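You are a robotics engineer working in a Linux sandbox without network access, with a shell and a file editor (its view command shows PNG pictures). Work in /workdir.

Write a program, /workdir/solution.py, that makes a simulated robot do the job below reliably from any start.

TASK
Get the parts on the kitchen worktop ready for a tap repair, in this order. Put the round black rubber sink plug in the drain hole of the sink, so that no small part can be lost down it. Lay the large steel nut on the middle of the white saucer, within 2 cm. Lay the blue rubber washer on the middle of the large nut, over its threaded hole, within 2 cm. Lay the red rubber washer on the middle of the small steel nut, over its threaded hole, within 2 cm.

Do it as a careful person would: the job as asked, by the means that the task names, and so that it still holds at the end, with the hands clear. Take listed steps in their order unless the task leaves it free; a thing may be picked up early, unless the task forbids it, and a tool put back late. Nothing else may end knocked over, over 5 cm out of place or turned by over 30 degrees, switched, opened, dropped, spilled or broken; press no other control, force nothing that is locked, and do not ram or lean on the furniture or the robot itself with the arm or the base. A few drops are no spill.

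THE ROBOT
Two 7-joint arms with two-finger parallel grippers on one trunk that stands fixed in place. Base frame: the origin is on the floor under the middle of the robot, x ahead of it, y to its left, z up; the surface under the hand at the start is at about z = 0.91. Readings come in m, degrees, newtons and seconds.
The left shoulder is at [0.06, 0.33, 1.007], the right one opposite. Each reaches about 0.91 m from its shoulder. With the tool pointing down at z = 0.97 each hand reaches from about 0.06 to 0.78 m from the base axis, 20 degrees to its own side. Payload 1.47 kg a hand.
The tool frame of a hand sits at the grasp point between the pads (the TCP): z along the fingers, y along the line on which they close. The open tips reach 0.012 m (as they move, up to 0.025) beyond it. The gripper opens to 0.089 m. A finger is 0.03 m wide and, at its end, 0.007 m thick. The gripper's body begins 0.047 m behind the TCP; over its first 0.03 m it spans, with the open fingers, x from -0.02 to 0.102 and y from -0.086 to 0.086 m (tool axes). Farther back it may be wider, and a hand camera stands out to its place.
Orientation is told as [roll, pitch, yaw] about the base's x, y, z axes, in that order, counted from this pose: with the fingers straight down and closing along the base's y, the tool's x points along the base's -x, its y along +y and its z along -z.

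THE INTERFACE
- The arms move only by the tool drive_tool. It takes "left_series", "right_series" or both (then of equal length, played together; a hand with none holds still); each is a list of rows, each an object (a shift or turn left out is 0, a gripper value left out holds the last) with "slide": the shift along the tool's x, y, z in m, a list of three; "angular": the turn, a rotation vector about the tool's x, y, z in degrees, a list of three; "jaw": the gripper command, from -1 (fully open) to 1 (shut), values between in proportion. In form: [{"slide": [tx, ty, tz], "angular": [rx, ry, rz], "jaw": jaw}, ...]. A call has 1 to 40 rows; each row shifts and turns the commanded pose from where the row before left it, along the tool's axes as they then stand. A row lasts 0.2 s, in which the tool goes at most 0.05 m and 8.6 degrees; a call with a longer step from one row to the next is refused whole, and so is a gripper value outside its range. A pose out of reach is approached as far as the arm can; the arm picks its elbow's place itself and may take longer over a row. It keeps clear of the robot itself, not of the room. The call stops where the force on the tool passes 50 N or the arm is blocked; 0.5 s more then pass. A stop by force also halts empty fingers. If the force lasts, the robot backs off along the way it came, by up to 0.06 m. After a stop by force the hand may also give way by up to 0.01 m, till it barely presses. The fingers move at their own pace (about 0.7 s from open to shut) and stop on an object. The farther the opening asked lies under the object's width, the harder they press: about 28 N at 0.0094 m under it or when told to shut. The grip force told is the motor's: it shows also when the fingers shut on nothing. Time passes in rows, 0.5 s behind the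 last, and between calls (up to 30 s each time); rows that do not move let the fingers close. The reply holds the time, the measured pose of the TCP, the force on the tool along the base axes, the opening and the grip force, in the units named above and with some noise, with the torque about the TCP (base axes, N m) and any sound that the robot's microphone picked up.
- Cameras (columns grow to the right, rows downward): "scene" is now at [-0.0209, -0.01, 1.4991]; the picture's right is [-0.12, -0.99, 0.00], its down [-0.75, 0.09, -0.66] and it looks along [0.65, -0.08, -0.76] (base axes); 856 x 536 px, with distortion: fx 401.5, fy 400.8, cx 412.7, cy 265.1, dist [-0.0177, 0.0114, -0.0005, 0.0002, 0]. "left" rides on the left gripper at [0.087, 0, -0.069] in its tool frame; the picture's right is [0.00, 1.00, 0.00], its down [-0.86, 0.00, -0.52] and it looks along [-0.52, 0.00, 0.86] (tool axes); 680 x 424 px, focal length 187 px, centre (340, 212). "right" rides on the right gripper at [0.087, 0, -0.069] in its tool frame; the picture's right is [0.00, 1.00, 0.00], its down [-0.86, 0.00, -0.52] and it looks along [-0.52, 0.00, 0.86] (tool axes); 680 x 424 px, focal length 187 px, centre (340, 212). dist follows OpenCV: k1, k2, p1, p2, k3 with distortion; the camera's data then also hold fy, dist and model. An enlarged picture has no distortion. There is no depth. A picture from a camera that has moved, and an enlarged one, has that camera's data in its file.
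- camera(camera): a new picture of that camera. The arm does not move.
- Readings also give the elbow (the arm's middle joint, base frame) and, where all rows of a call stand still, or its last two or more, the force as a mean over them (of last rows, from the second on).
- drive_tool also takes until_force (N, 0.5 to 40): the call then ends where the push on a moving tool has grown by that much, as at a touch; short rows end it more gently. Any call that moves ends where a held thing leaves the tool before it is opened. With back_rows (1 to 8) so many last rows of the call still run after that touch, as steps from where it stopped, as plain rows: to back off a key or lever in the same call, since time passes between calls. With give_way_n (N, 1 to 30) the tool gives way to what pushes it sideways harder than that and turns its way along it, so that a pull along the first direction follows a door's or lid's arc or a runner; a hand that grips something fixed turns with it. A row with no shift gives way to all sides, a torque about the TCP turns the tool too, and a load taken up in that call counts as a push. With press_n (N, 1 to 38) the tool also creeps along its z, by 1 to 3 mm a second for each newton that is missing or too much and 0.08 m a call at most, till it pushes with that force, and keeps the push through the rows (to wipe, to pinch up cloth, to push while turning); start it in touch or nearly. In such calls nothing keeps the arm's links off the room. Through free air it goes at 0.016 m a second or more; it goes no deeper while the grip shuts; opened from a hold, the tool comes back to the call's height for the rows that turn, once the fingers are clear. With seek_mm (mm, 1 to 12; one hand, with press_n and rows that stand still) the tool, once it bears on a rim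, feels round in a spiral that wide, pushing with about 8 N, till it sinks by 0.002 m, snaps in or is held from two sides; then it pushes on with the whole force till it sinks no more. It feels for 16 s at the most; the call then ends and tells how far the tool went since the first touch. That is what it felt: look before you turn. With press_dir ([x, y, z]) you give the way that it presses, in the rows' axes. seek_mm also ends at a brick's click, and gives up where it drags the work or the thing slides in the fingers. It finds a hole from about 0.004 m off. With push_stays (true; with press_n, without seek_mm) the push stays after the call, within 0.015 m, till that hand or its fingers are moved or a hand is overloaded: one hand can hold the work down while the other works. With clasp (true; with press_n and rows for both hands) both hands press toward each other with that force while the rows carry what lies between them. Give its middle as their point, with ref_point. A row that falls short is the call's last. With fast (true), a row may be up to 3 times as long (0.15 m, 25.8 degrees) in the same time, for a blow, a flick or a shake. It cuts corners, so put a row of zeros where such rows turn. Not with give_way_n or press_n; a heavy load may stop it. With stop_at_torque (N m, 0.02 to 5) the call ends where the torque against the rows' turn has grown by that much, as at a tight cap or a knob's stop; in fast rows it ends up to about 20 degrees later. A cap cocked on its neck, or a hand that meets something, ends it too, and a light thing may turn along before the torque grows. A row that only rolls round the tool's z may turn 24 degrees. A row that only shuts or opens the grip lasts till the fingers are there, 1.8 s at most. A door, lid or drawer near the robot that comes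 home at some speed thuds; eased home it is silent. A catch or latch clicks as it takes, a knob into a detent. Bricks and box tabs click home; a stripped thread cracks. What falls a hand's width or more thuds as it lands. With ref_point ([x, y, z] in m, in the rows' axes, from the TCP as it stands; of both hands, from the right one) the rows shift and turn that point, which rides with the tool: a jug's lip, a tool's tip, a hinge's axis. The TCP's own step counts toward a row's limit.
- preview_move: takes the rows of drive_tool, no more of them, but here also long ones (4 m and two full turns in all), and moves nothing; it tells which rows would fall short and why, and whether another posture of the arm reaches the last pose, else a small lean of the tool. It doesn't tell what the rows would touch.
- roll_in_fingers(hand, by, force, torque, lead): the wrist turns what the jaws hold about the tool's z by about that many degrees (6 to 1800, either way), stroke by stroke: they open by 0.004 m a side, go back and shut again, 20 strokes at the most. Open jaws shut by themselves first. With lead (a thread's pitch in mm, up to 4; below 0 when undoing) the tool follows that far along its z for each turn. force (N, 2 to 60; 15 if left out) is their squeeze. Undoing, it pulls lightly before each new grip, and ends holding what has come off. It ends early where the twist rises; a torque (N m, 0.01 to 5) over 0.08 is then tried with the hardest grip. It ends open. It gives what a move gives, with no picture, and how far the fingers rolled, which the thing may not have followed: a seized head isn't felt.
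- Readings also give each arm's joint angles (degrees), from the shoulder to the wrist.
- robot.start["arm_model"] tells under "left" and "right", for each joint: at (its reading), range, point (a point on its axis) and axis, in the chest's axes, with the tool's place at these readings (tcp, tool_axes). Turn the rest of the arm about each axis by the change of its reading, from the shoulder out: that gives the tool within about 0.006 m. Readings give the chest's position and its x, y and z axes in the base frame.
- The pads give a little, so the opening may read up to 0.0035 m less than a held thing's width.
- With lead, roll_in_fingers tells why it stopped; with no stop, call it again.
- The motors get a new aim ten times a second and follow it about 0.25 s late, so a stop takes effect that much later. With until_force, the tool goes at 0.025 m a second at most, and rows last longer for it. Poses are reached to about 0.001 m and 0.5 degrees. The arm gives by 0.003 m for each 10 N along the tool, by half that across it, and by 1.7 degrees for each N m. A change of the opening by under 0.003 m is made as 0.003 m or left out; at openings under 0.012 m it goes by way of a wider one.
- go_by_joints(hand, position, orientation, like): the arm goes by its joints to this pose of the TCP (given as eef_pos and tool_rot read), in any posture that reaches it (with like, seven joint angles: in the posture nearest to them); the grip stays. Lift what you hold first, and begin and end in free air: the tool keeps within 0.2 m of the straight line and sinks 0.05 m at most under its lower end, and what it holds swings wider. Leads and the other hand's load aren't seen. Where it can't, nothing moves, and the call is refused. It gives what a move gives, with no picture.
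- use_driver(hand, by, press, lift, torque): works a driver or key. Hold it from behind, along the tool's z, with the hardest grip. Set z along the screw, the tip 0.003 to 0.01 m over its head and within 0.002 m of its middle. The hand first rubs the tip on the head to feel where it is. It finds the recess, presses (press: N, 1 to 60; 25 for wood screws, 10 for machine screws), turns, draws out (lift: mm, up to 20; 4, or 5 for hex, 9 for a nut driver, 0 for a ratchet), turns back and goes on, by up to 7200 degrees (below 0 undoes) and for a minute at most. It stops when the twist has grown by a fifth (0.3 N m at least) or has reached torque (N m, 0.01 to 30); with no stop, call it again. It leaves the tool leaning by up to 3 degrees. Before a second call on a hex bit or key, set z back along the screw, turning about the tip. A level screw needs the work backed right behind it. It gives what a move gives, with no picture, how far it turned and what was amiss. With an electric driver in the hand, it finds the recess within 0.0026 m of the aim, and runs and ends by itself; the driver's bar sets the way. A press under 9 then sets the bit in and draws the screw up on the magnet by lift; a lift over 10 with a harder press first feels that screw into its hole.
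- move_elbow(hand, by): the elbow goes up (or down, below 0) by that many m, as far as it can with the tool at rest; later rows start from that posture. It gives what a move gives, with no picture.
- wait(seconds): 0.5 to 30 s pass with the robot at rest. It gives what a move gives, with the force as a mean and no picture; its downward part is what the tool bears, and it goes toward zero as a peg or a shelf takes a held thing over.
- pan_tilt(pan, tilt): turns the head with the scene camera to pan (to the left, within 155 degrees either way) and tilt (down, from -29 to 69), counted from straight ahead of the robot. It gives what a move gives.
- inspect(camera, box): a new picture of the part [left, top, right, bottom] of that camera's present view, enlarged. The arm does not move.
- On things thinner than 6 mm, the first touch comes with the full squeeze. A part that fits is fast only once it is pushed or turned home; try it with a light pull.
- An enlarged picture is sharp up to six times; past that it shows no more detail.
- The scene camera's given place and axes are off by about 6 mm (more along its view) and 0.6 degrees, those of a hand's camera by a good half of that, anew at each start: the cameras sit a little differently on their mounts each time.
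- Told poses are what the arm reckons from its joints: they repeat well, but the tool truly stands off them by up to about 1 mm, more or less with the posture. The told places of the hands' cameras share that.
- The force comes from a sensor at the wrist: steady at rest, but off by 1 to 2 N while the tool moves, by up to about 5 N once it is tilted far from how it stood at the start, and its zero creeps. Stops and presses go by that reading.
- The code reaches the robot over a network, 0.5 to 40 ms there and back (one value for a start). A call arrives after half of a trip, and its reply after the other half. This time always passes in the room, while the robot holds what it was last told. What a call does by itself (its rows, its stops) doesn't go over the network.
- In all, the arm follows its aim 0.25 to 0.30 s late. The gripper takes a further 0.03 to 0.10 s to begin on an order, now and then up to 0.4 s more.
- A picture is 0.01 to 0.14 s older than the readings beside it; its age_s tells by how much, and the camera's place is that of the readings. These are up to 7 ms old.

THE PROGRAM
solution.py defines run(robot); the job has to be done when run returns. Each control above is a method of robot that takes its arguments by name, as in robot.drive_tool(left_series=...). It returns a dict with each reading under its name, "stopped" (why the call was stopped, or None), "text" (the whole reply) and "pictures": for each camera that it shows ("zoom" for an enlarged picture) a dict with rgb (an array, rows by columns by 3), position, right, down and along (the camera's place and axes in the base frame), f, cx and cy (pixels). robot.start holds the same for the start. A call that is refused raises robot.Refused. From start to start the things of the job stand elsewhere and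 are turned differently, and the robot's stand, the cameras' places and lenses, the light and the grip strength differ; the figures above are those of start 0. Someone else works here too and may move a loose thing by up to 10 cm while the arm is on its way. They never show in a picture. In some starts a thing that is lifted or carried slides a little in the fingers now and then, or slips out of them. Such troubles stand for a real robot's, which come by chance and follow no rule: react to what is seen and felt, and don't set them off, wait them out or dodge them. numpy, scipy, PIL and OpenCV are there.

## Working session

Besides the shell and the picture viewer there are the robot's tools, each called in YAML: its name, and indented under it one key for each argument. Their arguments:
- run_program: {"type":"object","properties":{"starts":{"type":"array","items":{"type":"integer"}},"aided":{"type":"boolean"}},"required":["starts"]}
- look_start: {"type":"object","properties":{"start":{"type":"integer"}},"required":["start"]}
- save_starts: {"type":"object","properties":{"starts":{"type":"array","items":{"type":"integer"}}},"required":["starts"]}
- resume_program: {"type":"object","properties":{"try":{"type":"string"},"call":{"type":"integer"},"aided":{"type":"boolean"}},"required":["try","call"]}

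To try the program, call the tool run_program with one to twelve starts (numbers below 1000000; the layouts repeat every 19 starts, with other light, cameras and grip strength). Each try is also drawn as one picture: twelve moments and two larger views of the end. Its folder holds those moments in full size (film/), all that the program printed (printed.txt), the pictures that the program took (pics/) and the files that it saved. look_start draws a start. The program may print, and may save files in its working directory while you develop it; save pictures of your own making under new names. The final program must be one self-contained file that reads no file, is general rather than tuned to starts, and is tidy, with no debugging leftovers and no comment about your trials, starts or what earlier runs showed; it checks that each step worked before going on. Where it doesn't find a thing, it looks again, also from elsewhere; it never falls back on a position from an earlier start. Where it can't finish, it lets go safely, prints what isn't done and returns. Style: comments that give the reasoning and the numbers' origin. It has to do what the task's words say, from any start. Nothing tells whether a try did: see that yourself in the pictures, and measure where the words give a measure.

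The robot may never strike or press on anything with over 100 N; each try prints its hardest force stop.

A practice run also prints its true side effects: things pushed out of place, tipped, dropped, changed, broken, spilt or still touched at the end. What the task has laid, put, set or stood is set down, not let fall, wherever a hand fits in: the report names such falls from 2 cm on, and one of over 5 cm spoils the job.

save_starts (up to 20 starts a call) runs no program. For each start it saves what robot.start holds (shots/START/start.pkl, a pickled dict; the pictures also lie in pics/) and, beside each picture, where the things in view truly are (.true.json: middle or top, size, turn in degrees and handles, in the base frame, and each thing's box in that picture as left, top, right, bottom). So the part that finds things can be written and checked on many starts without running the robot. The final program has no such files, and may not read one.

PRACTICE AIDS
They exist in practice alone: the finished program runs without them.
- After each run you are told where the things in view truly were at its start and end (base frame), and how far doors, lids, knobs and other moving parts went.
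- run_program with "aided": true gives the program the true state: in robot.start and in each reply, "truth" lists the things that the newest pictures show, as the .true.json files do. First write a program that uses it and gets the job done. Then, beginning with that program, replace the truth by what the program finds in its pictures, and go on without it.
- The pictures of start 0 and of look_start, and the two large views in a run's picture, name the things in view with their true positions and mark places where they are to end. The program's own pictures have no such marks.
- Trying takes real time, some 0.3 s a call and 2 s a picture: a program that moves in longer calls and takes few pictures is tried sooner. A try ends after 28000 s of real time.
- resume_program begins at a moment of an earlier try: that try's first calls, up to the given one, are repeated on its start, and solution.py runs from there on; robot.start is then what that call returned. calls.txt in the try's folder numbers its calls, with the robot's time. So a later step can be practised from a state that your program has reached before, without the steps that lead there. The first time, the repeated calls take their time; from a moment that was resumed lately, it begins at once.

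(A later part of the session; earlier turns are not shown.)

View /workdir/dev/m2.png

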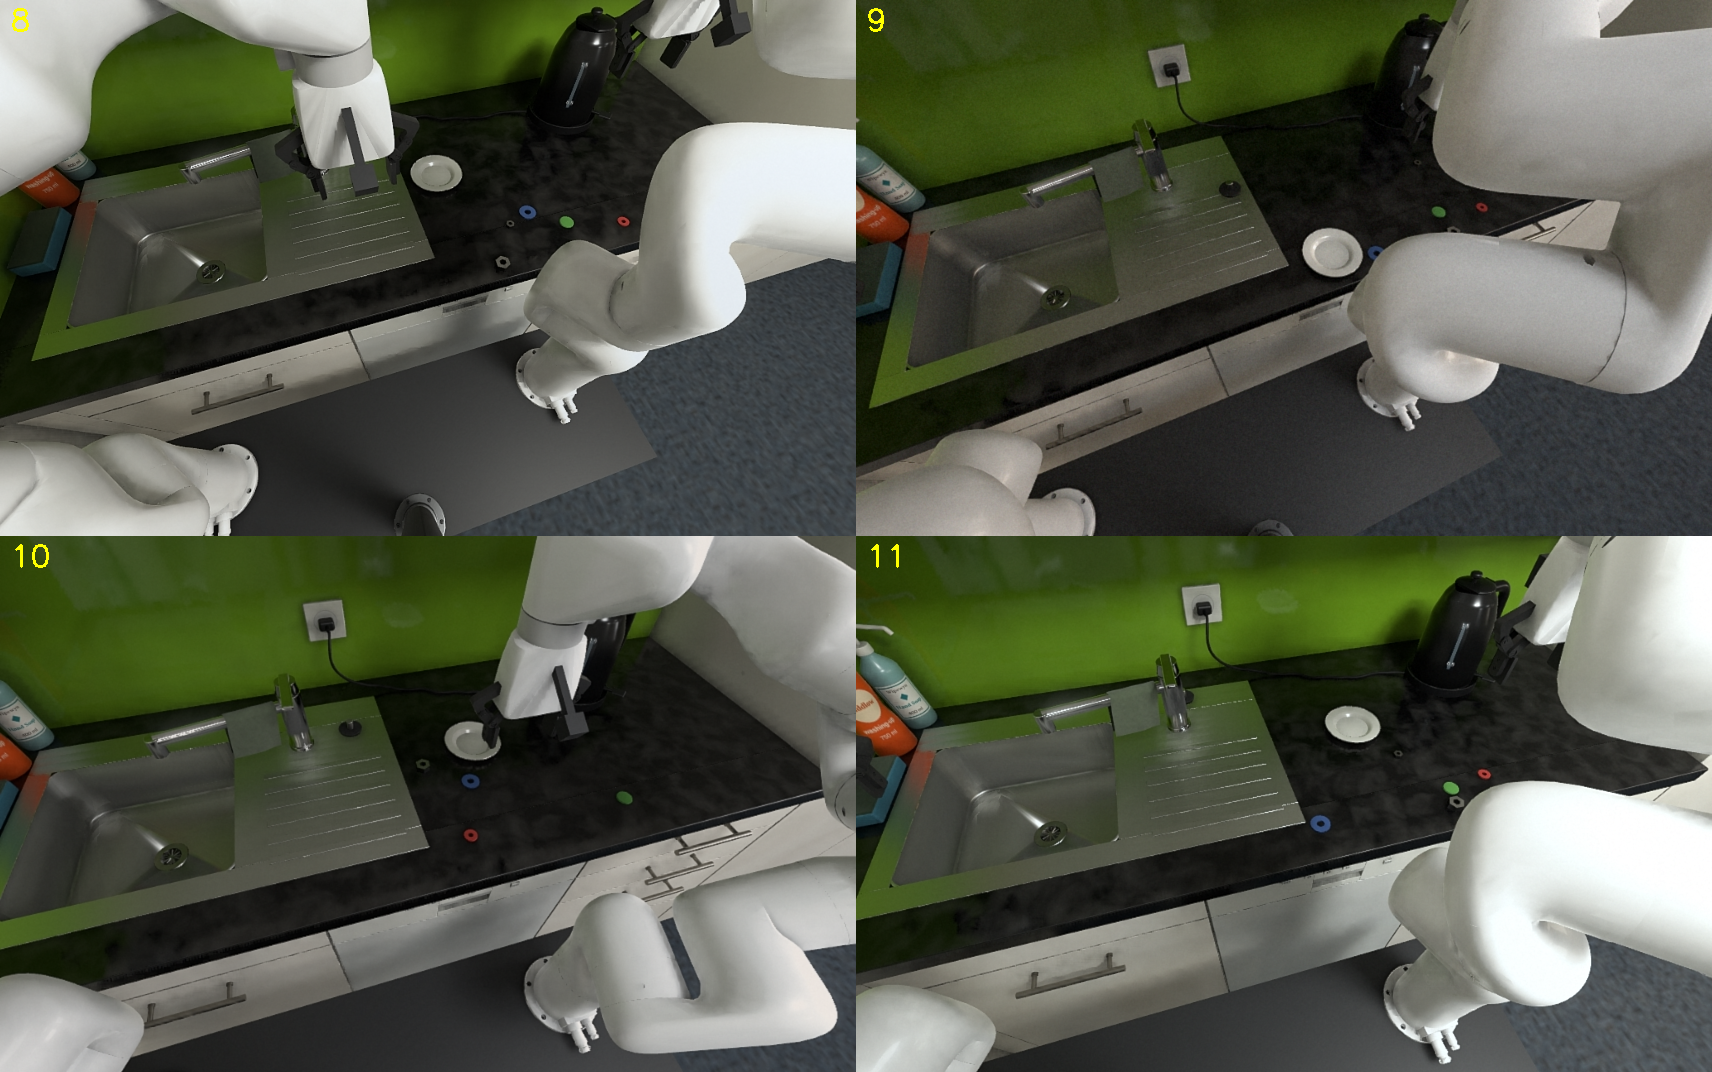

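View /workdir/dev/m3.png

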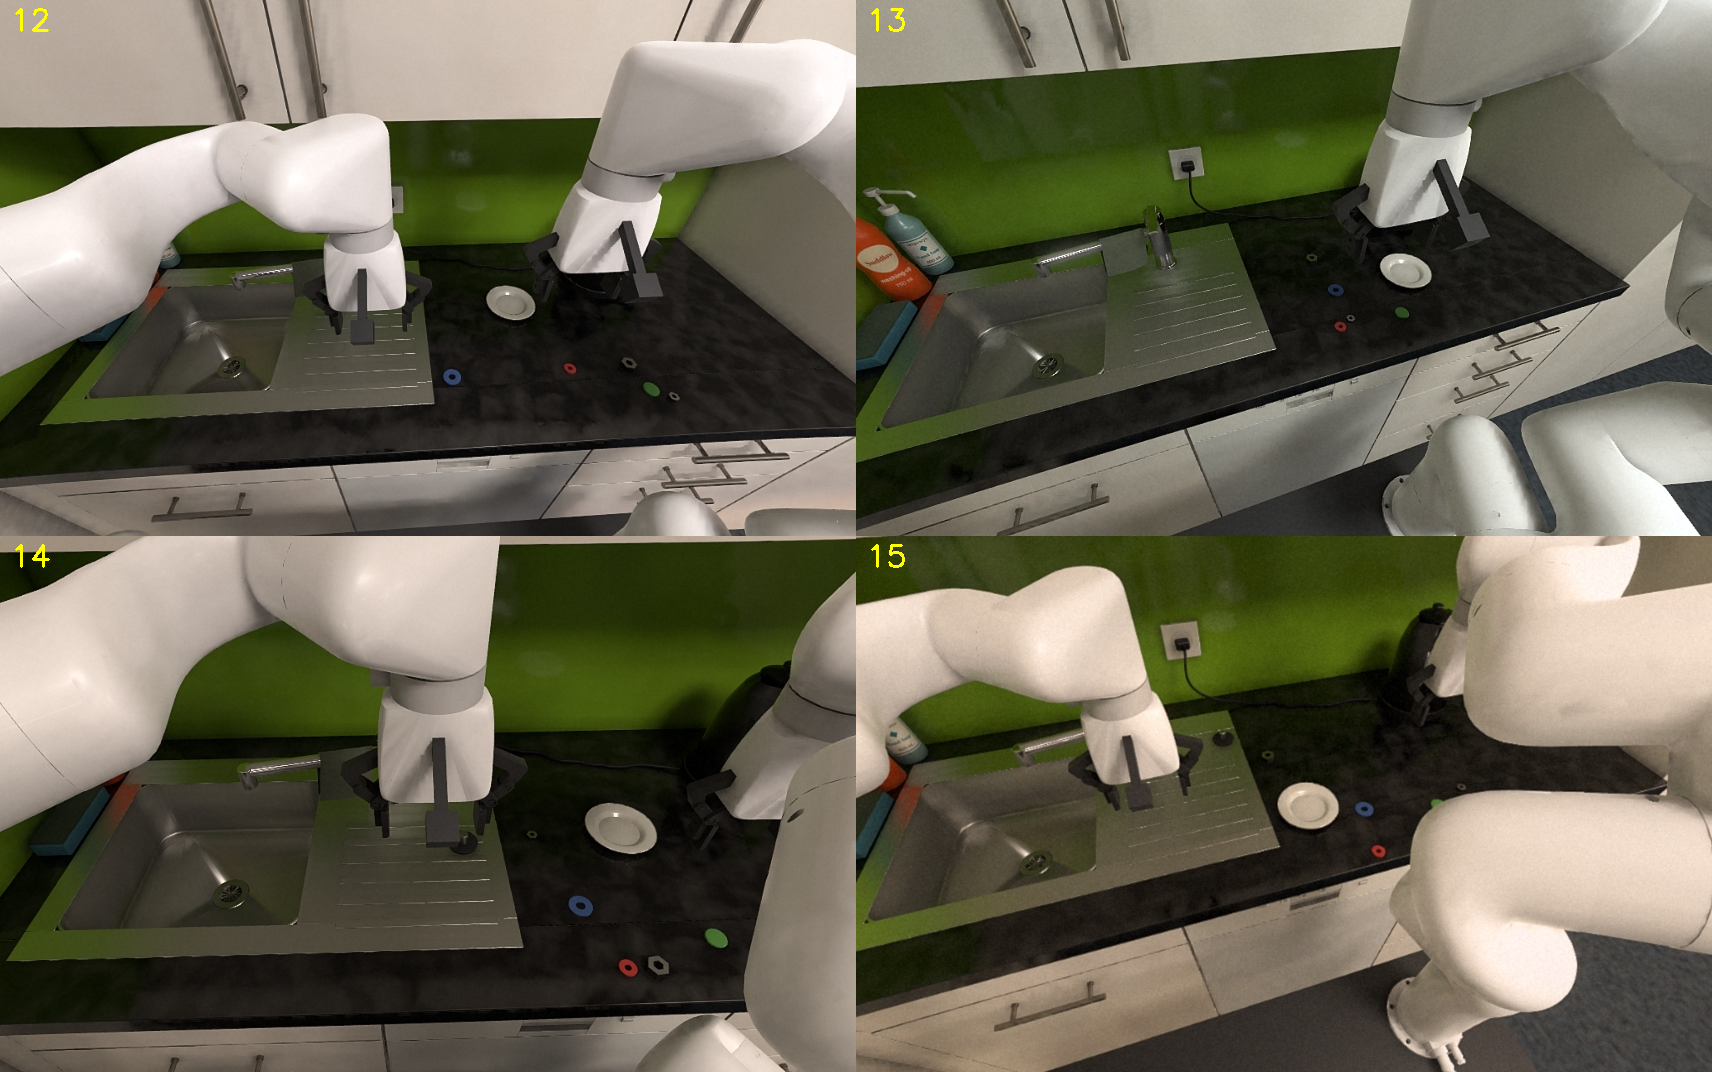

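View /workdir/dev/m4.png

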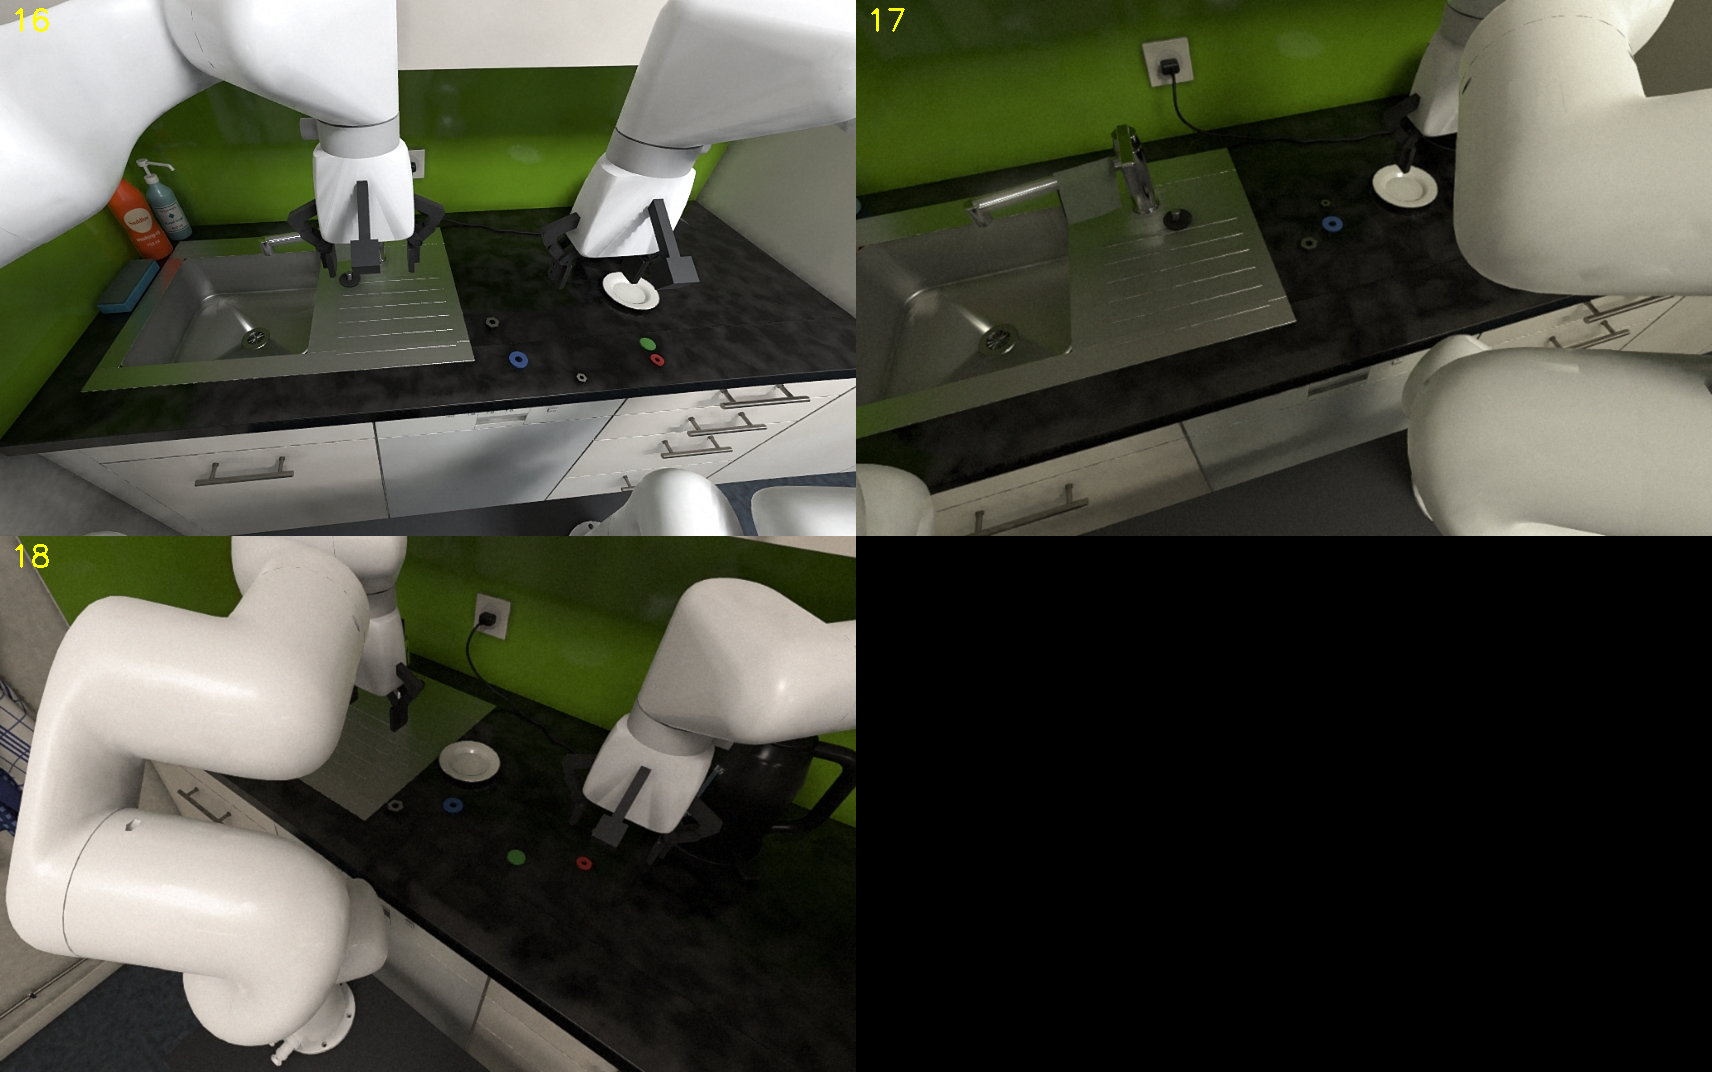

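```bash
cd /workdir; cat > dev/tab2.py <<'E'
import pickle,json,numpy as np,collections
T=collections.defaultdict(dict)
for i in range(19):
    for c in ['scene','left','right']:
        for t in json.load(open(f'shots/{i}/pics/000_{c}.true.json'))['things']:
            T[t['name']][i]=t
def rel(i,p):
    o=T['sink outlet'][i]['top']; return [round(p[0]-o[0],3),round(p[1]-o[1],3),p[2]]
print('plug rel. to drain'); 
for i in range(19): print(i,T['sink outlet'][i]['top'][:2],rel(i,T['sink plug'][i]['centre'])[:2])
for n in ['dish cloth','tap lever','kettle','kettle base','kettle cord','soap pump','hand soap bottle','sponge','tea towel','washing-up liquid bottle']:
    print(n)
    for i,t in sorted(T[n].items())[:3]: print('  ',i,rel(i,t['centre']),{k:v for k,v in t.items() if k not in('name','centre','box')})
for n in ['sink plug','m sixteen nut','saucer','trap washer','hose washer','m ten nut','key tag']:
    a=np.array([rel(i,t['centre']) for i,t in T[n].items()]); print(n,a.min(0),a.max(0))
E
python3 dev/tab2.py
```

```text
plug rel. to drain
0 [0.525, 0.295] [0.039, -0.305]
1 [0.525, 0.345] [0.077, -0.473]
2 [0.525, 0.345] [0.189, -0.249]
3 [0.525, 0.345] [-0.005, -0.294]
4 [0.525, 0.645] [0.182, -0.391]
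5 [0.525, 0.345] [0.168, -0.427]
6 [0.525, 0.345] [0.037, -0.261]
7 [0.575, 0.295] [0.155, -0.446]
8 [0.525, 0.345] [0.208, -0.274]
9 [0.525, 0.295] [0.034, -0.463]
10 [0.525, 0.345] [0.131, -0.428]
11 [0.575, 0.295] [0.205, -0.341]
12 [0.525, 0.445] [0.21, -0.24]
13 [0.575, 0.345] [0.187, -0.252]
14 [0.525, 0.345] [-0.014, -0.439]
15 [0.575, 0.345] [0.122, -0.469]
16 [0.575, 0.345] [0.039, -0.255]
17 [0.525, 0.345] [0.054, -0.37]
18 [0.525, 0.945] [0.186, -0.305]
dish cloth
   1 [0.083, -0.24, 0.997] {'corners': [[0.598, 0.156, 0.957], [0.579, 0.151, 0.958], [0.614, 0.054, 1.019], [0.639, 0.062, 1.018]], 'top_z': 1.05, 'own_corners': [[0.633, 0.07, 0.944], [0.598, 0.156, 0.957], [0.579, 0.151, 0.958], [0.611, 0.064, 0.945]], 'lies_open': 0.2}
   2 [0.083, -0.24, 0.997] {'corners': [[0.598, 0.156, 0.957], [0.579, 0.151, 0.958], [0.614, 0.054, 1.019], [0.639, 0.062, 1.018]], 'top_z': 1.05, 'own_corners': [[0.633, 0.07, 0.944], [0.598, 0.156, 0.957], [0.579, 0.151, 0.958], [0.611, 0.064, 0.945]], 'lies_open': 0.2}
   3 [0.083, -0.24, 0.997] {'corners': [[0.598, 0.156, 0.957], [0.579, 0.151, 0.958], [0.614, 0.054, 1.019], [0.639, 0.062, 1.018]], 'top_z': 1.05, 'own_corners': [[0.633, 0.07, 0.944], [0.598, 0.156, 0.957], [0.579, 0.151, 0.958], [0.611, 0.064, 0.945]], 'lies_open': 0.2}
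tap lever
   2 [0.098, -0.319, 1.064] {'handles': [[0.564, 0.026, 1.075]], 'moves': 'turns', 'axis': [0.0, 1.0, 0.0], 'pivot': [0.649, 0.026, 1.055], 'now': -0.0, 'shut_open': [0.0, 28.0]}
   3 [0.098, -0.319, 1.064] {'handles': [[0.564, 0.026, 1.075]], 'moves': 'turns', 'axis': [0.0, 1.0, 0.0], 'pivot': [0.649, 0.026, 1.055], 'now': -0.0, 'shut_open': [0.0, 28.0]}
   4 [0.098, -0.319, 1.064] {'handles': [[0.564, 0.326, 1.075]], 'moves': 'turns', 'axis': [0.0, 1.0, 0.0], 'pivot': [0.649, 0.326, 1.055], 'now': -0.0, 'shut_open': [0.0, 28.0]}
kettle
   3 [0.141, -1.009, 1.03] {'size': [0.206, 0.148, 0.208], 'yaw': -78.0, 'tilt': 0, 'foot_top_z': [0.926, 1.134], 'handles': [[0.684, -0.749, 1.049]]}
   4 [0.141, -1.009, 1.03] {'size': [0.206, 0.148, 0.208], 'yaw': -78.0, 'tilt': 0, 'foot_top_z': [0.926, 1.134], 'handles': [[0.684, -0.449, 1.049]]}
   8 [0.141, -1.009, 1.03] {'size': [0.206, 0.148, 0.208], 'yaw': -78.0, 'tilt': 0, 'foot_top_z': [0.926, 1.134], 'handles': [[0.684, -0.749, 1.049]]}
kettle base
   4 [0.135, -0.98, 0.921] {'size': [0.172, 0.172, 0.023], 'yaw': -78.0, 'tilt': 0, 'foot_top_z': [0.91, 0.933]}
   8 [0.135, -0.98, 0.921] {'size': [0.172, 0.172, 0.023], 'yaw': -78.0, 'tilt': 0, 'foot_top_z': [0.91, 0.933]}
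   18 [0.135, -0.98, 0.921] {'size': [0.172, 0.172, 0.023], 'yaw': -78.0, 'tilt': 0, 'foot_top_z': [0.91, 0.933]}
kettle cord
   4 [0.222, -0.611, 0.945] {'corners': [[0.757, 0.229, 1.032], [0.69, -0.25, 0.917], [0.69, -0.25, 0.917], [0.797, 0.222, 1.075]], 'top_z': 1.076}
   10 [0.222, -0.611, 0.945] {'corners': [[0.757, -0.071, 1.032], [0.69, -0.55, 0.917], [0.69, -0.55, 0.917], [0.797, -0.078, 1.075]], 'top_z': 1.076}
   17 [0.222, -0.611, 0.945] {'corners': [[0.757, -0.071, 1.032], [0.69, -0.55, 0.917], [0.69, -0.55, 0.917], [0.797, -0.078, 1.075]], 'top_z': 1.076}
soap pump
   2 [0.266, 0.21, 1.125] {'handles': [[0.798, 0.574, 1.134]], 'moves': 'slides', 'axis': [0.0, 0.0, -1.0], 'now': -0.0, 'shut_open': [0.0, 0.013]}
   6 [0.266, 0.21, 1.125] {'handles': [[0.798, 0.574, 1.134]], 'moves': 'slides', 'axis': [0.0, 0.0, -1.0], 'now': -0.0, 'shut_open': [0.0, 0.013]}
   7 [0.266, 0.21, 1.125] {'handles': [[0.848, 0.524, 1.134]], 'moves': 'slides', 'axis': [0.0, 0.0, -1.0], 'now': -0.0, 'shut_open': [0.0, 0.013]}
hand soap bottle
   2 [0.273, 0.229, 1.001] {'size': [0.06, 0.06, 0.182], 'yaw': -20.0, 'tilt': 0, 'foot_top_z': [0.91, 1.092]}
   6 [0.273, 0.229, 1.001] {'size': [0.06, 0.06, 0.182], 'yaw': -20.0, 'tilt': 0, 'foot_top_z': [0.91, 1.092]}
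   7 [0.273, 0.229, 1.001] {'size': [0.06, 0.06, 0.182], 'yaw': -20.0, 'tilt': 0, 'foot_top_z': [0.91, 1.092]}
sponge
   0 [0.057, 0.255, 0.926] {'corners': [[0.656, 0.579, 0.927], [0.508, 0.579, 0.925], [0.508, 0.521, 0.927], [0.656, 0.521, 0.927]], 'top_z': 0.942}
   1 [0.057, 0.255, 0.926] {'corners': [[0.656, 0.629, 0.927], [0.508, 0.629, 0.925], [0.508, 0.571, 0.927], [0.656, 0.571, 0.927]], 'top_z': 0.942}
   2 [0.057, 0.255, 0.926] {'corners': [[0.656, 0.629, 0.927], [0.508, 0.629, 0.925], [0.508, 0.571, 0.927], [0.656, 0.571, 0.927]], 'top_z': 0.942}
tea towel
   0 [-0.504, 0.27, 1.019] {'corners': [[-0.007, 0.596, 1.1], [-0.036, 0.522, 0.903], [0.046, 0.483, 1.228], [0.1, 0.563, 0.67]], 'top_z': 1.408, 'own_corners': [[0.029, 0.598, 0.643], [0.017, 0.54, 0.647], [-0.019, 0.55, 1.242], [0.023, 0.599, 1.228]], 'lies_open': 0.04}
   1 [-0.504, 0.27, 1.019] {'corners': [[-0.007, 0.646, 1.1], [-0.036, 0.572, 0.903], [0.046, 0.533, 1.228], [0.1, 0.613, 0.67]], 'top_z': 1.408, 'own_corners': [[0.029, 0.648, 0.643], [0.017, 0.59, 0.647], [-0.019, 0.6, 1.242], [0.023, 0.649, 1.228]], 'lies_open': 0.04}
   5 [-0.504, 0.27, 1.019] {'corners': [[-0.007, 0.646, 1.1], [-0.036, 0.572, 0.903], [0.046, 0.533, 1.228], [0.1, 0.613, 0.67]], 'top_z': 1.408, 'own_corners': [[0.029, 0.648, 0.643], [0.017, 0.59, 0.647], [-0.019, 0.6, 1.242], [0.023, 0.649, 1.228]], 'lies_open': 0.04}
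washing-up liquid bottle
   0 [0.19, 0.255, 1.04] {'size': [0.072, 0.061, 0.26], 'yaw': -48.0, 'tilt': 0, 'foot_top_z': [0.91, 1.17]}
   2 [0.19, 0.255, 1.04] {'size': [0.072, 0.061, 0.26], 'yaw': -48.0, 'tilt': 0, 'foot_top_z': [0.91, 1.17]}
   5 [0.19, 0.255, 1.04] {'size': [0.072, 0.061, 0.26], 'yaw': -48.0, 'tilt': 0, 'foot_top_z': [0.91, 1.17]}
sink plug [-0.014 -0.473  0.925] [ 0.21  -0.24   0.925]
m sixteen nut [-0.27  -0.921  0.916] [ 0.029 -0.531  0.916]
saucer [-0.22  -0.903  0.919] [ 0.042 -0.568  0.919]
trap washer [-0.259 -0.777  0.911] [ 0.001 -0.529  0.911]
hose washer [-0.272 -0.969  0.911] [-0.056 -0.57   0.911]
m ten nut [-0.273 -0.969  0.914] [ 0.015 -0.561  0.914]
key tag [-0.205 -0.939  0.911] [-0.113 -0.755  0.911]
```

```bash
cd /workdir; cat > dev/lib0.py <<'E'
import numpy as np, pickle, time
from scipy.spatial.transform import Rotation as Rot
R0=np.diag([-1.,1,-1])
def rot(rpy): return Rot.from_euler('xyz',rpy,degrees=True).as_matrix()@R0
class B:
    def __init__(s,robot):
        s.r=robot; s.st=robot.start; s.truth={}; s.log=[]; s.up(robot.start)
    def up(s,rep,tag=None):
        s.st={**s.st,**rep}
        for t in rep.get('truth',[]) or []:
            s.truth[t['name']]=t
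        s.log.append((tag,rep))
        return rep
    def pose(s,h): return np.array(s.st[h+'_eef_pos']),rot(s.st[h+'_tool_rot'])
    def rows(s,h,p,R,step=0.04,ang=8,jaw=None):
        p0,Ra=s.pose(h); rv=Rot.from_matrix(Ra.T@R).as_rotvec(degrees=True)
        n=max(1,int(np.ceil(max(np.linalg.norm(p-p0)/step,np.linalg.norm(rv)/ang))))
        rows=[];Rc=Ra
        for i in range(n):
            r={'slide':(Rc.T@(p-p0)/n).tolist(),'angular':(rv/n).tolist()}
            if jaw is not None: r['jaw']=jaw
            rows.append(r); Rc=Rc@Rot.from_rotvec(rv/n,degrees=True).as_matrix()
        return rows
    def go(s,h,p,rpy=(0,0,0),step=0.04,jaw=None,**kw):
        p=np.array(p,float)
        rep=s.up(s.r.drive_tool(**{h+'_series':s.rows(h,p,rot(rpy),step,jaw=jaw)},**kw))
        print('go',h,p.round(4),rpy,'->',rep[h+'_eef_pos'],rep[h+'_tool_rot'],'F',rep[h+'_force'],'w',rep[h+'_width'],'t',rep['t'],rep['stopped'],list(rep.get('pictures',{})))
        return rep
    def jaw(s,h,j):
        rep=s.up(s.r.drive_tool(**{h+'_series':[{'jaw':j}]}))
        print('jaw',j,rep[h+'_eef_pos'],'F',rep[h+'_force'],'w',rep[h+'_width'],'g',rep[h+'_grip_force'],rep['stopped'])
        return rep
    def cam(s,c,tag=None): return s.up(s.r.camera(camera=c),tag)['pictures'][c]
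    def zoom(s,c,box,tag=None): return s.up(s.r.inspect(camera=c,box=[int(b) for b in box]),tag)['pictures']['zoom']
    def zoom_at(s,c,pic,P,half,tag=None):
        u,v=proj(pic,P); H,W=pic['rgb'].shape[:2]; hw=half*W/H
        u=np.clip(u,hw,W-hw); v=np.clip(v,half,H-half)
        return s.zoom(c,[u-hw,v-half,u+hw,v+half],tag)
    def save(s): pickle.dump(s.log,open('log.pkl','wb'))
def proj(pic,P):
    d=np.array(P)-pic['position']; z=d@pic['along']
    return pic['cx']+pic['f']*(d@pic['right'])/z, pic['cy']+pic.get('fy',pic['f'])*(d@pic['down'])/z
E
cat dev/lib0.py > solution.py; cat >> solution.py <<'E'
def run(robot):
    b=B(robot)
    print(robot.start.keys())
    print(type(robot.start['truth']), robot.start['truth'])
    sc=robot.start['pictures']['scene']
    b.zoom_at('scene',sc,[0.564,-0.01,0.925],45)
    b.zoom_at('scene',sc,[0.525,0.295,0.767],45)
    b.zoom_at('scene',sc,[0.31,-0.33,0.915],45)
    print(b.log[-1][1]['text'], {k:v for k,v in b.log[-1][1]['pictures']['zoom'].items() if k!='rgb'}, b.log[-1][1]['pictures']['zoom']['rgb'].shape)
    for pan,tilt in [(0,15),(60,20),(110,25),(-60,25),(-110,25)]:
        r=b.up(robot.pan_tilt(pan=pan,tilt=tilt)); print(r['t'],list(r.get('pictures',{})))
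        if 'scene' not in r.get('pictures',{}): b.cam('scene')
    b.up(robot.pan_tilt(pan=-35,tilt=50))
    r=b.go('right',[0.42,-0.42,1.0]); print(r['text'])
    b.go('right',[0.42,-0.42,0.95])
    for j in [-1,-0.6,-0.3,0,0.2,0.4,0.6,0.8,1]:
        b.jaw('right',j)
        r=b.go('right',[0.42,-0.42,0.915],step=0.003,until_force=3)
        print(r['text'])
        r=b.up(robot.wait(seconds=0.5)); print(r['right_eef_pos'],r['right_force'])
        b.go('right',[0.42,-0.42,0.945])
    b.save()
E
```

```text
(no output)
```

run_program:
  starts: [0]
  aided: true

```text
start 0: the program ran to its end; ended at 55 s after 52 calls; force stops 0; side effects: none; picture: runs/002_start0/film.png
truly, at the start (base frame, m): sink plug middle [0.564, -0.01, 0.925], turned -97.0 degrees; sink outlet top [0.525, 0.295, 0.767], turned -90.0 degrees; m sixteen nut middle [0.287, -0.306, 0.916], turned -129.0 degrees; saucer middle [0.538, -0.404, 0.919], turned -86.0 degrees; trap washer middle [0.287, -0.482, 0.911], turned -51.0 degrees; hose washer middle [0.396, -0.56, 0.911], turned -19.0 degrees; m ten nut middle [0.335, -0.345, 0.914], turned -28.0 degrees; key tag middle [0.32, -0.536, 0.911], turned 0.0 degrees; sponge middle [0.582, 0.55, 0.926]; dishwasher start key middle [0.248, -0.365, 0.815], slid to -0.0 (shut 0.0, open 0.003); tea towel middle [0.021, 0.565, 1.019], its own corners [[0.029, 0.598, 0.643], [0.017, 0.54, 0.647], [-0.019, 0.55, 1.242], [0.023, 0.599, 1.228]], 4% lying open; bottle cap middle [0.715, 0.55, 1.165], turned -48.0 degrees; washing-up liquid bottle middle [0.715, 0.55, 1.04], turned -48.0 degrees
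truly, at the end (base frame, m): sink plug middle [0.564, -0.01, 0.925], turned -97.0 degrees; sink outlet top [0.525, 0.295, 0.767], turned -90.0 degrees; m sixteen nut middle [0.287, -0.306, 0.916], turned -129.0 degrees; saucer middle [0.538, -0.404, 0.919], turned -86.0 degrees; hose washer middle [0.396, -0.56, 0.911], turned -19.0 degrees; m ten nut middle [0.335, -0.345, 0.914], turned -28.0 degrees; key tag middle [0.32, -0.536, 0.911], turned 0.0 degrees; kettle cord middle [0.747, -0.316, 0.945]; kettle base middle [0.66, -0.685, 0.921], turned -78.0 degrees; sponge middle [0.582, 0.55, 0.926]; kettle switch middle [0.58, -0.757, 0.948], turned to 0.0 degrees (shut 0.0, open 14.0); kettle middle [0.666, -0.714, 1.03], turned -78.0 degrees; tea towel middle [0.021, 0.565, 1.019], its own corners [[0.029, 0.598, 0.643], [0.017, 0.54, 0.647], [-0.019, 0.55, 1.242], [0.023, 0.599, 1.228]], 4% lying open; kettle lid middle [0.661, -0.689, 1.136], turned to -0.0 degrees (shut 0.0, open 82.0); washing-up liquid bottle middle [0.715, 0.55, 1.04], turned -48.0 degrees
truly, parts that move: dishwasher start key slides from 0 (shut) to 3 (open) mm: -0 at the start, -0 to -0 on the way, -0 at the end; kettle switch turns from 0 (shut) to 14 (open) degrees: 0 at the start, 0 to 0 on the way, 0 at the end; cutlery drawer slides from 0 (shut) to 420 (open) mm: 0 at the start, 0 to 0 on the way, 0 at the end; kettle lid turns from 0 (shut) to 82 (open) degrees: -0 at the start, -0 to -0 on the way, -0 at the end
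1]
left_force: [0.2, -0.3, 0.7]
left_wrist_torque: [0.05, 0.04, 0.0]
left_width: 0.0888
left_grip_force: 0.1
left_joint angles: [-31.1, -32.7, 10.5, 113.6, 5.6, 98.6, 158.5]
left_elbow: [-0.033, 0.2627, 1.2808]
right_eef_pos: [0.4198, -0.4204, 0.9351]
right_tool_rot: [0.0, 0.0, 0.0]
right_force: [0.1, -0.1, -0.1]
right_wrist_torque: [0.02, 0.01, 0.0]
right_width: 0.008
right_grip_force: 0.0
right_joint angles: [-63.9, -24.7, 46.1, 139.0, 20.3, 60.3, 149.1]
right_elbow: [0.0548, -0.2331, 1.288]
right joints allow a turn about the tool's z of: [60.0, -340.0]
chest position: [-0.0001, 0.0001, 1.007]
chest axes: [[1.0, 0.0, 0.0], [0.0, 1.0, 0.0], [0.0, 0.0, 1.0]]
head pan, tilt: [-35.0, 50.1]
stopped in row 5 (right hand): the force on the tool changed by as much as was asked; the commanded pose now lies on the row's line, as far along as the tool got
[0.4198, -0.4204, 0.9351] [0.0, 0.1, -0.1]
go right [ 0.42  -0.42   0.945] (0, 0, 0) -> [0.4197, -0.4197, 0.9446] [0.0, 0.0, 0.0] F [-0.2, 0.5, -1.0] w 0.008 t 50.3 None []
jaw 1 [0.4197, -0.4199, 0.9443] F [-0.4, 0.1, -0.1] w 0.0 g 22.7 None
go right [ 0.42  -0.42   0.915] (0, 0, 0) -> [0.4201, -0.4201, 0.9343] [0.0, 0.1, -0.1] F [-0.2, -0.1, -0.3] w 0.0 t 52.9 stopped in row 6 (right hand): the force on the tool changed by as much as was asked; the commanded pose now lies on the row's line, as far along as the tool got []
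t: 52.9
left_eef_pos: [0.345, 0.4026, 1.1622]
left_tool_rot: [0.1, 0.0, -0.1]
left_force: [0.2, -0.1, 0.5]
left_wrist_torque: [0.01, 0.05, -0.01]
left_width: 0.0888
left_grip_force: 0.0
left_joint angles: [-31.1, -32.7, 10.5, 113.6, 5.6, 98.6, 158.5]
left_elbow: [-0.033, 0.2627, 1.2808]
right_eef_pos: [0.4201, -0.4201, 0.9343]
right_tool_rot: [0.0, 0.1, -0.1]
right_force: [-0.2, -0.1, -0.3]
right_wrist_torque: [0.01, -0.02, 0.0]
right_width: 0.0
right_grip_force: 22.2
right_joint angles: [-63.7, -24.4, 46.1, 139.0, 20.0, 60.2, 149.4]
right_elbow: [0.0548, -0.234, 1.2891]
right joints allow a turn about the tool's z of: [60.0, -340.0]
chest position: [-0.0001, 0.0001, 1.007]
chest axes: [[1.0, 0.0, 0.0], [0.0, 1.0, 0.0], [0.0, 0.0, 1.0]]
head pan, tilt: [-35.0, 50.1]
stopped in row 6 (right hand): the force on the tool changed by as much as was asked; the commanded pose now lies on the row's line, as far along as the tool got
[0.4202, -0.4201, 0.9343] [-0.2, 0.1, -0.3]
go right [ 0.42  -0.42   0.945] (0, 0, 0) -> [0.4202, -0.4201, 0.9452] [0.0, 0.0, 0.0] F [0.0, 0.0, -0.4] w 0.0 t 54.7 None []
```

```bash
cd /workdir; ls runs/002_start0 runs/002_start0/pics; cat runs/002_start0/calls.txt | head -12; grep -E "^(go|jaw|\[0)" runs/002_start0/printed.txt | cut -c1-170; head -c 600 runs/002_start0/printed.txt; grep -n "'f'" runs/002_start0/printed.txt | cut -c1-700
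```

```text
runs/002_start0:
calls.txt
film
film.png
log.pkl
pics
printed.txt
solution.py

runs/002_start0/pics:
000_left.json
000_left.png
000_right.json
000_right.png
000_scene.json
000_scene.png
001_zoom.json
001_zoom.png
002_zoom.json
002_zoom.png
003_zoom.json
003_zoom.png
005_scene.json
005_scene.png
007_scene.json
007_scene.png
009_scene.json
009_scene.png
011_scene.json
011_scene.png
013_scene.json
013_scene.png
1 0.1 s inspect
2 0.1 s inspect
3 0.1 s inspect
4 1.6 s pan_tilt
5 1.6 s camera
6 3.3 s pan_tilt
7 3.3 s camera
8 5.0 s pan_tilt
9 5.0 s camera
10 8.0 s pan_tilt
11 8.0 s camera
12 9.6 s pan_tilt
go right [ 0.42 -0.42  1.  ] (0, 0, 0) -> [0.4197, -0.4194, 0.9994] [0.1, 0.3, 0.0] F [0.2, 0.0, 0.0] w 0.0888 t 13.3 None []
go right [ 0.42 -0.42  0.95] (0, 0, 0) -> [0.42, -0.4198, 0.95] [-0.1, -0.1, 0.0] F [-0.6, 0.7, -0.1] w 0.0888 t 14.2 None []
jaw -1 [0.4198, -0.4201, 0.9503] F [-0.3, 0.2, -0.3] w 0.0888 g 0.1 None
go right [ 0.42  -0.42   0.915] (0, 0, 0) -> [0.4208, -0.4205, 0.9223] [-0.1, -0.1, 0.1] F [-0.6, 0.2, 0.3] w 0.0888 t 17.8 stopped in row 12 (right hand): the force on t
[0.4207, -0.4205, 0.9223] [-0.6, 0.3, 0.2]
go right [ 0.42  -0.42   0.945] (0, 0, 0) -> [0.4194, -0.4202, 0.9447] [0.1, 0.2, 0.0] F [0.1, 0.2, -0.5] w 0.0888 t 19.6 None []
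jaw -0.6 [0.4194, -0.4202, 0.9448] F [0.2, 0.5, -0.2] w 0.0708 g 0.0 None
go right [ 0.42  -0.42   0.915] (0, 0, 0) -> [0.4202, -0.4203, 0.9286] [0.1, 0.2, 0.0] F [-0.2, 0.1, 0.4] w 0.0708 t 22.5 stopped in row 8 (right hand): the force on the 
[0.4202, -0.4203, 0.9286] [-0.1, 0.2, 0.2]
go right [ 0.42  -0.42   0.945] (0, 0, 0) -> [0.4201, -0.4202, 0.9447] [0.0, 0.0, 0.1] F [0.1, -0.4, -0.1] w 0.0708 t 24.3 None []
jaw -0.3 [0.42, -0.4202, 0.9447] F [0.1, -0.3, -0.1] w 0.058 g 0.0 None
go right [ 0.42  -0.42   0.915] (0, 0, 0) -> [0.4201, -0.4199, 0.9314] [0.0, 0.0, 0.1] F [-0.2, 0.2, -0.2] w 0.058 t 27.0 stopped in row 7 (right hand): the force on the 
[0.4201, -0.4199, 0.9314] [-0.1, 0.1, -0.3]
go right [ 0.42  -0.42   0.945] (0, 0, 0) -> [0.4196, -0.4199, 0.9447] [0.0, -0.1, 0.0] F [-0.2, -0.2, -0.5] w 0.058 t 28.8 None []
jaw 0 [0.4196, -0.4198, 0.9447] F [-0.2, -0.2, -0.5] w 0.0448 g 0.1 None
go right [ 0.42  -0.42   0.915] (0, 0, 0) -> [0.42, -0.4197, 0.9334] [0.0, 0.0, 0.0] F [-0.3, 0.0, 0.4] w 0.0448 t 31.4 stopped in row 6 (right hand): the force on the to
[0.42, -0.4197, 0.9334] [-0.2, 0.0, 0.0]
go right [ 0.42  -0.42   0.945] (0, 0, 0) -> [0.4202, -0.4196, 0.9456] [0.0, -0.1, -0.5] F [-0.1, 0.1, -0.6] w 0.0448 t 33.1 None []
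jaw 0.2 [0.4201, -0.4197, 0.9455] F [-0.1, 0.2, -0.6] w 0.036 g 0.2 None
go right [ 0.42  -0.42   0.915] (0, 0, 0) -> [0.42, -0.4204, 0.9345] [0.0, 0.0, 0.0] F [-0.2, -0.6, -0.1] w 0.036 t 35.7 stopped in row 6 (right hand): the force on the t
[0.42, -0.4204, 0.9345] [-0.2, -0.4, -0.3]
go right [ 0.42  -0.42   0.945] (0, 0, 0) -> [0.4192, -0.4205, 0.9444] [0.0, -0.1, 0.0] F [-0.3, 0.2, -0.5] w 0.036 t 37.5 None []
jaw 0.4 [0.42, -0.4195, 0.9455] F [-0.1, 0.0, -0.4] w 0.0267 g 0.0 None
go right [ 0.42  -0.42   0.915] (0, 0, 0) -> [0.4201, -0.4197, 0.935] [0.0, -0.1, 0.0] F [0.0, -0.2, 0.0] w 0.0267 t 40.0 stopped in row 5 (right hand): the force on the 
[0.4201, -0.4197, 0.935] [-0.1, -0.1, -0.2]
go right [ 0.42  -0.42   0.945] (0, 0, 0) -> [0.4196, -0.42, 0.9447] [0.0, -0.1, 0.0] F [-0.2, -0.1, -0.7] w 0.0267 t 41.8 None []
jaw 0.6 [0.4198, -0.4201, 0.9447] F [0.0, -0.2, -0.8] w 0.0181 g 0.1 None
go right [ 0.42  -0.42   0.915] (0, 0, 0) -> [0.4198, -0.4197, 0.9351] [0.0, 0.0, 0.0] F [-0.4, 0.0, 0.3] w 0.0181 t 44.3 stopped in row 5 (right hand): the force on the 
[0.4198, -0.4197, 0.9351] [-0.1, 0.1, -0.3]
go right [ 0.42  -0.42   0.945] (0, 0, 0) -> [0.4195, -0.4203, 0.9453] [0.0, -0.1, 0.0] F [-0.2, 0.1, -0.6] w 0.0181 t 46.0 None []
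jaw 0.8 [0.4195, -0.4204, 0.9453] F [-0.2, 0.2, -0.5] w 0.008 g 0.0 None
go right [ 0.42  -0.42   0.915] (0, 0, 0) -> [0.4198, -0.4204, 0.9351] [0.0, 0.0, 0.0] F [0.1, -0.1, -0.1] w 0.008 t 48.6 stopped in row 5 (right hand): the force on the 
[0.4198, -0.4204, 0.9351] [0.0, 0.1, -0.1]
go right [ 0.42  -0.42   0.945] (0, 0, 0) -> [0.4197, -0.4197, 0.9446] [0.0, 0.0, 0.0] F [-0.2, 0.5, -1.0] w 0.008 t 50.3 None []
jaw 1 [0.4197, -0.4199, 0.9443] F [-0.4, 0.1, -0.1] w 0.0 g 22.7 None
go right [ 0.42  -0.42   0.915] (0, 0, 0) -> [0.4201, -0.4201, 0.9343] [0.0, 0.1, -0.1] F [-0.2, -0.1, -0.3] w 0.0 t 52.9 stopped in row 6 (right hand): the force on the 
[0.4202, -0.4201, 0.9343] [-0.2, 0.1, -0.3]
go right [ 0.42  -0.42   0.945] (0, 0, 0) -> [0.4202, -0.4201, 0.9452] [0.0, 0.0, 0.0] F [0.0, 0.0, -0.4] w 0.0 t 54.7 None []
dict_keys(['stopped', 'text', 't', 'left_eef_pos', 'left_tool_rot', 'left_force', 'left_wrist_torque', 'left_width', 'left_grip_force', 'left_joint angles', 'left_elbow', 'right_eef_pos', 'right_tool_rot', 'right_force', 'right_wrist_torque', 'right_width', 'right_grip_force', 'right_joint angles', 'right_elbow', 'chest position', 'chest axes', 'head pan, tilt', 'truth', 'pictures', 'arm_model'])
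<class 'list'> [{'name': 'sink plug', 'centre': [0.564, -0.01, 0.925], 'size': [0.054, 0.054, 0.026], 'yaw': -97.0, 'tilt': 0, 'foot_top_z': [0.912, 0.938]}, {'name': 'sink outlet', 'top': [0.525, 0.23:5.91 times; it has an f, cx and cy of its own {'position': array([-0.0209, -0.01  ,  1.4991]), 'right': array([-0.1222, -0.9925,  0.    ]), 'down': array([-0.7494,  0.0923, -0.6557]), 'along': array([ 0.6508, -0.0802, -0.755 ]), 'f': 2372.8, 'cx': -538.1, 'cy': -100.5, 'age_s': 0.026} (537, 856, 3)
```

```bash
cd /workdir; cat > dev/tile.py <<'E'
import sys,cv2,numpy as np
out=sys.argv[1]; cols=int(sys.argv[2]); w=int(sys.argv[3]); ims=[]
for f in sys.argv[4:]:
    im=cv2.imread(f); h=int(w*0.625); im=cv2.resize(im,(w,h),interpolation=cv2.INTER_AREA)
    cv2.putText(im,'/'.join(f.split('/')[-3::2])[:-4],(4,14),0,0.45,(0,255,255),1); ims.append(im)
while len(ims)%cols: ims.append(np.zeros_like(ims[0]))
cv2.imwrite(out,np.vstack([np.hstack(ims[i:i+cols]) for i in range(0,len(ims),cols)]))
E
P=runs/002_start0/pics; python3 dev/tile.py dev/t.png 3 600 $P/001_zoom.png $P/002_zoom.png $P/003_zoom.png $P/005_scene.png $P/007_scene.png $P/009_scene.png $P/011_scene.png $P/013_scene.png
```

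```text
(no output)
```

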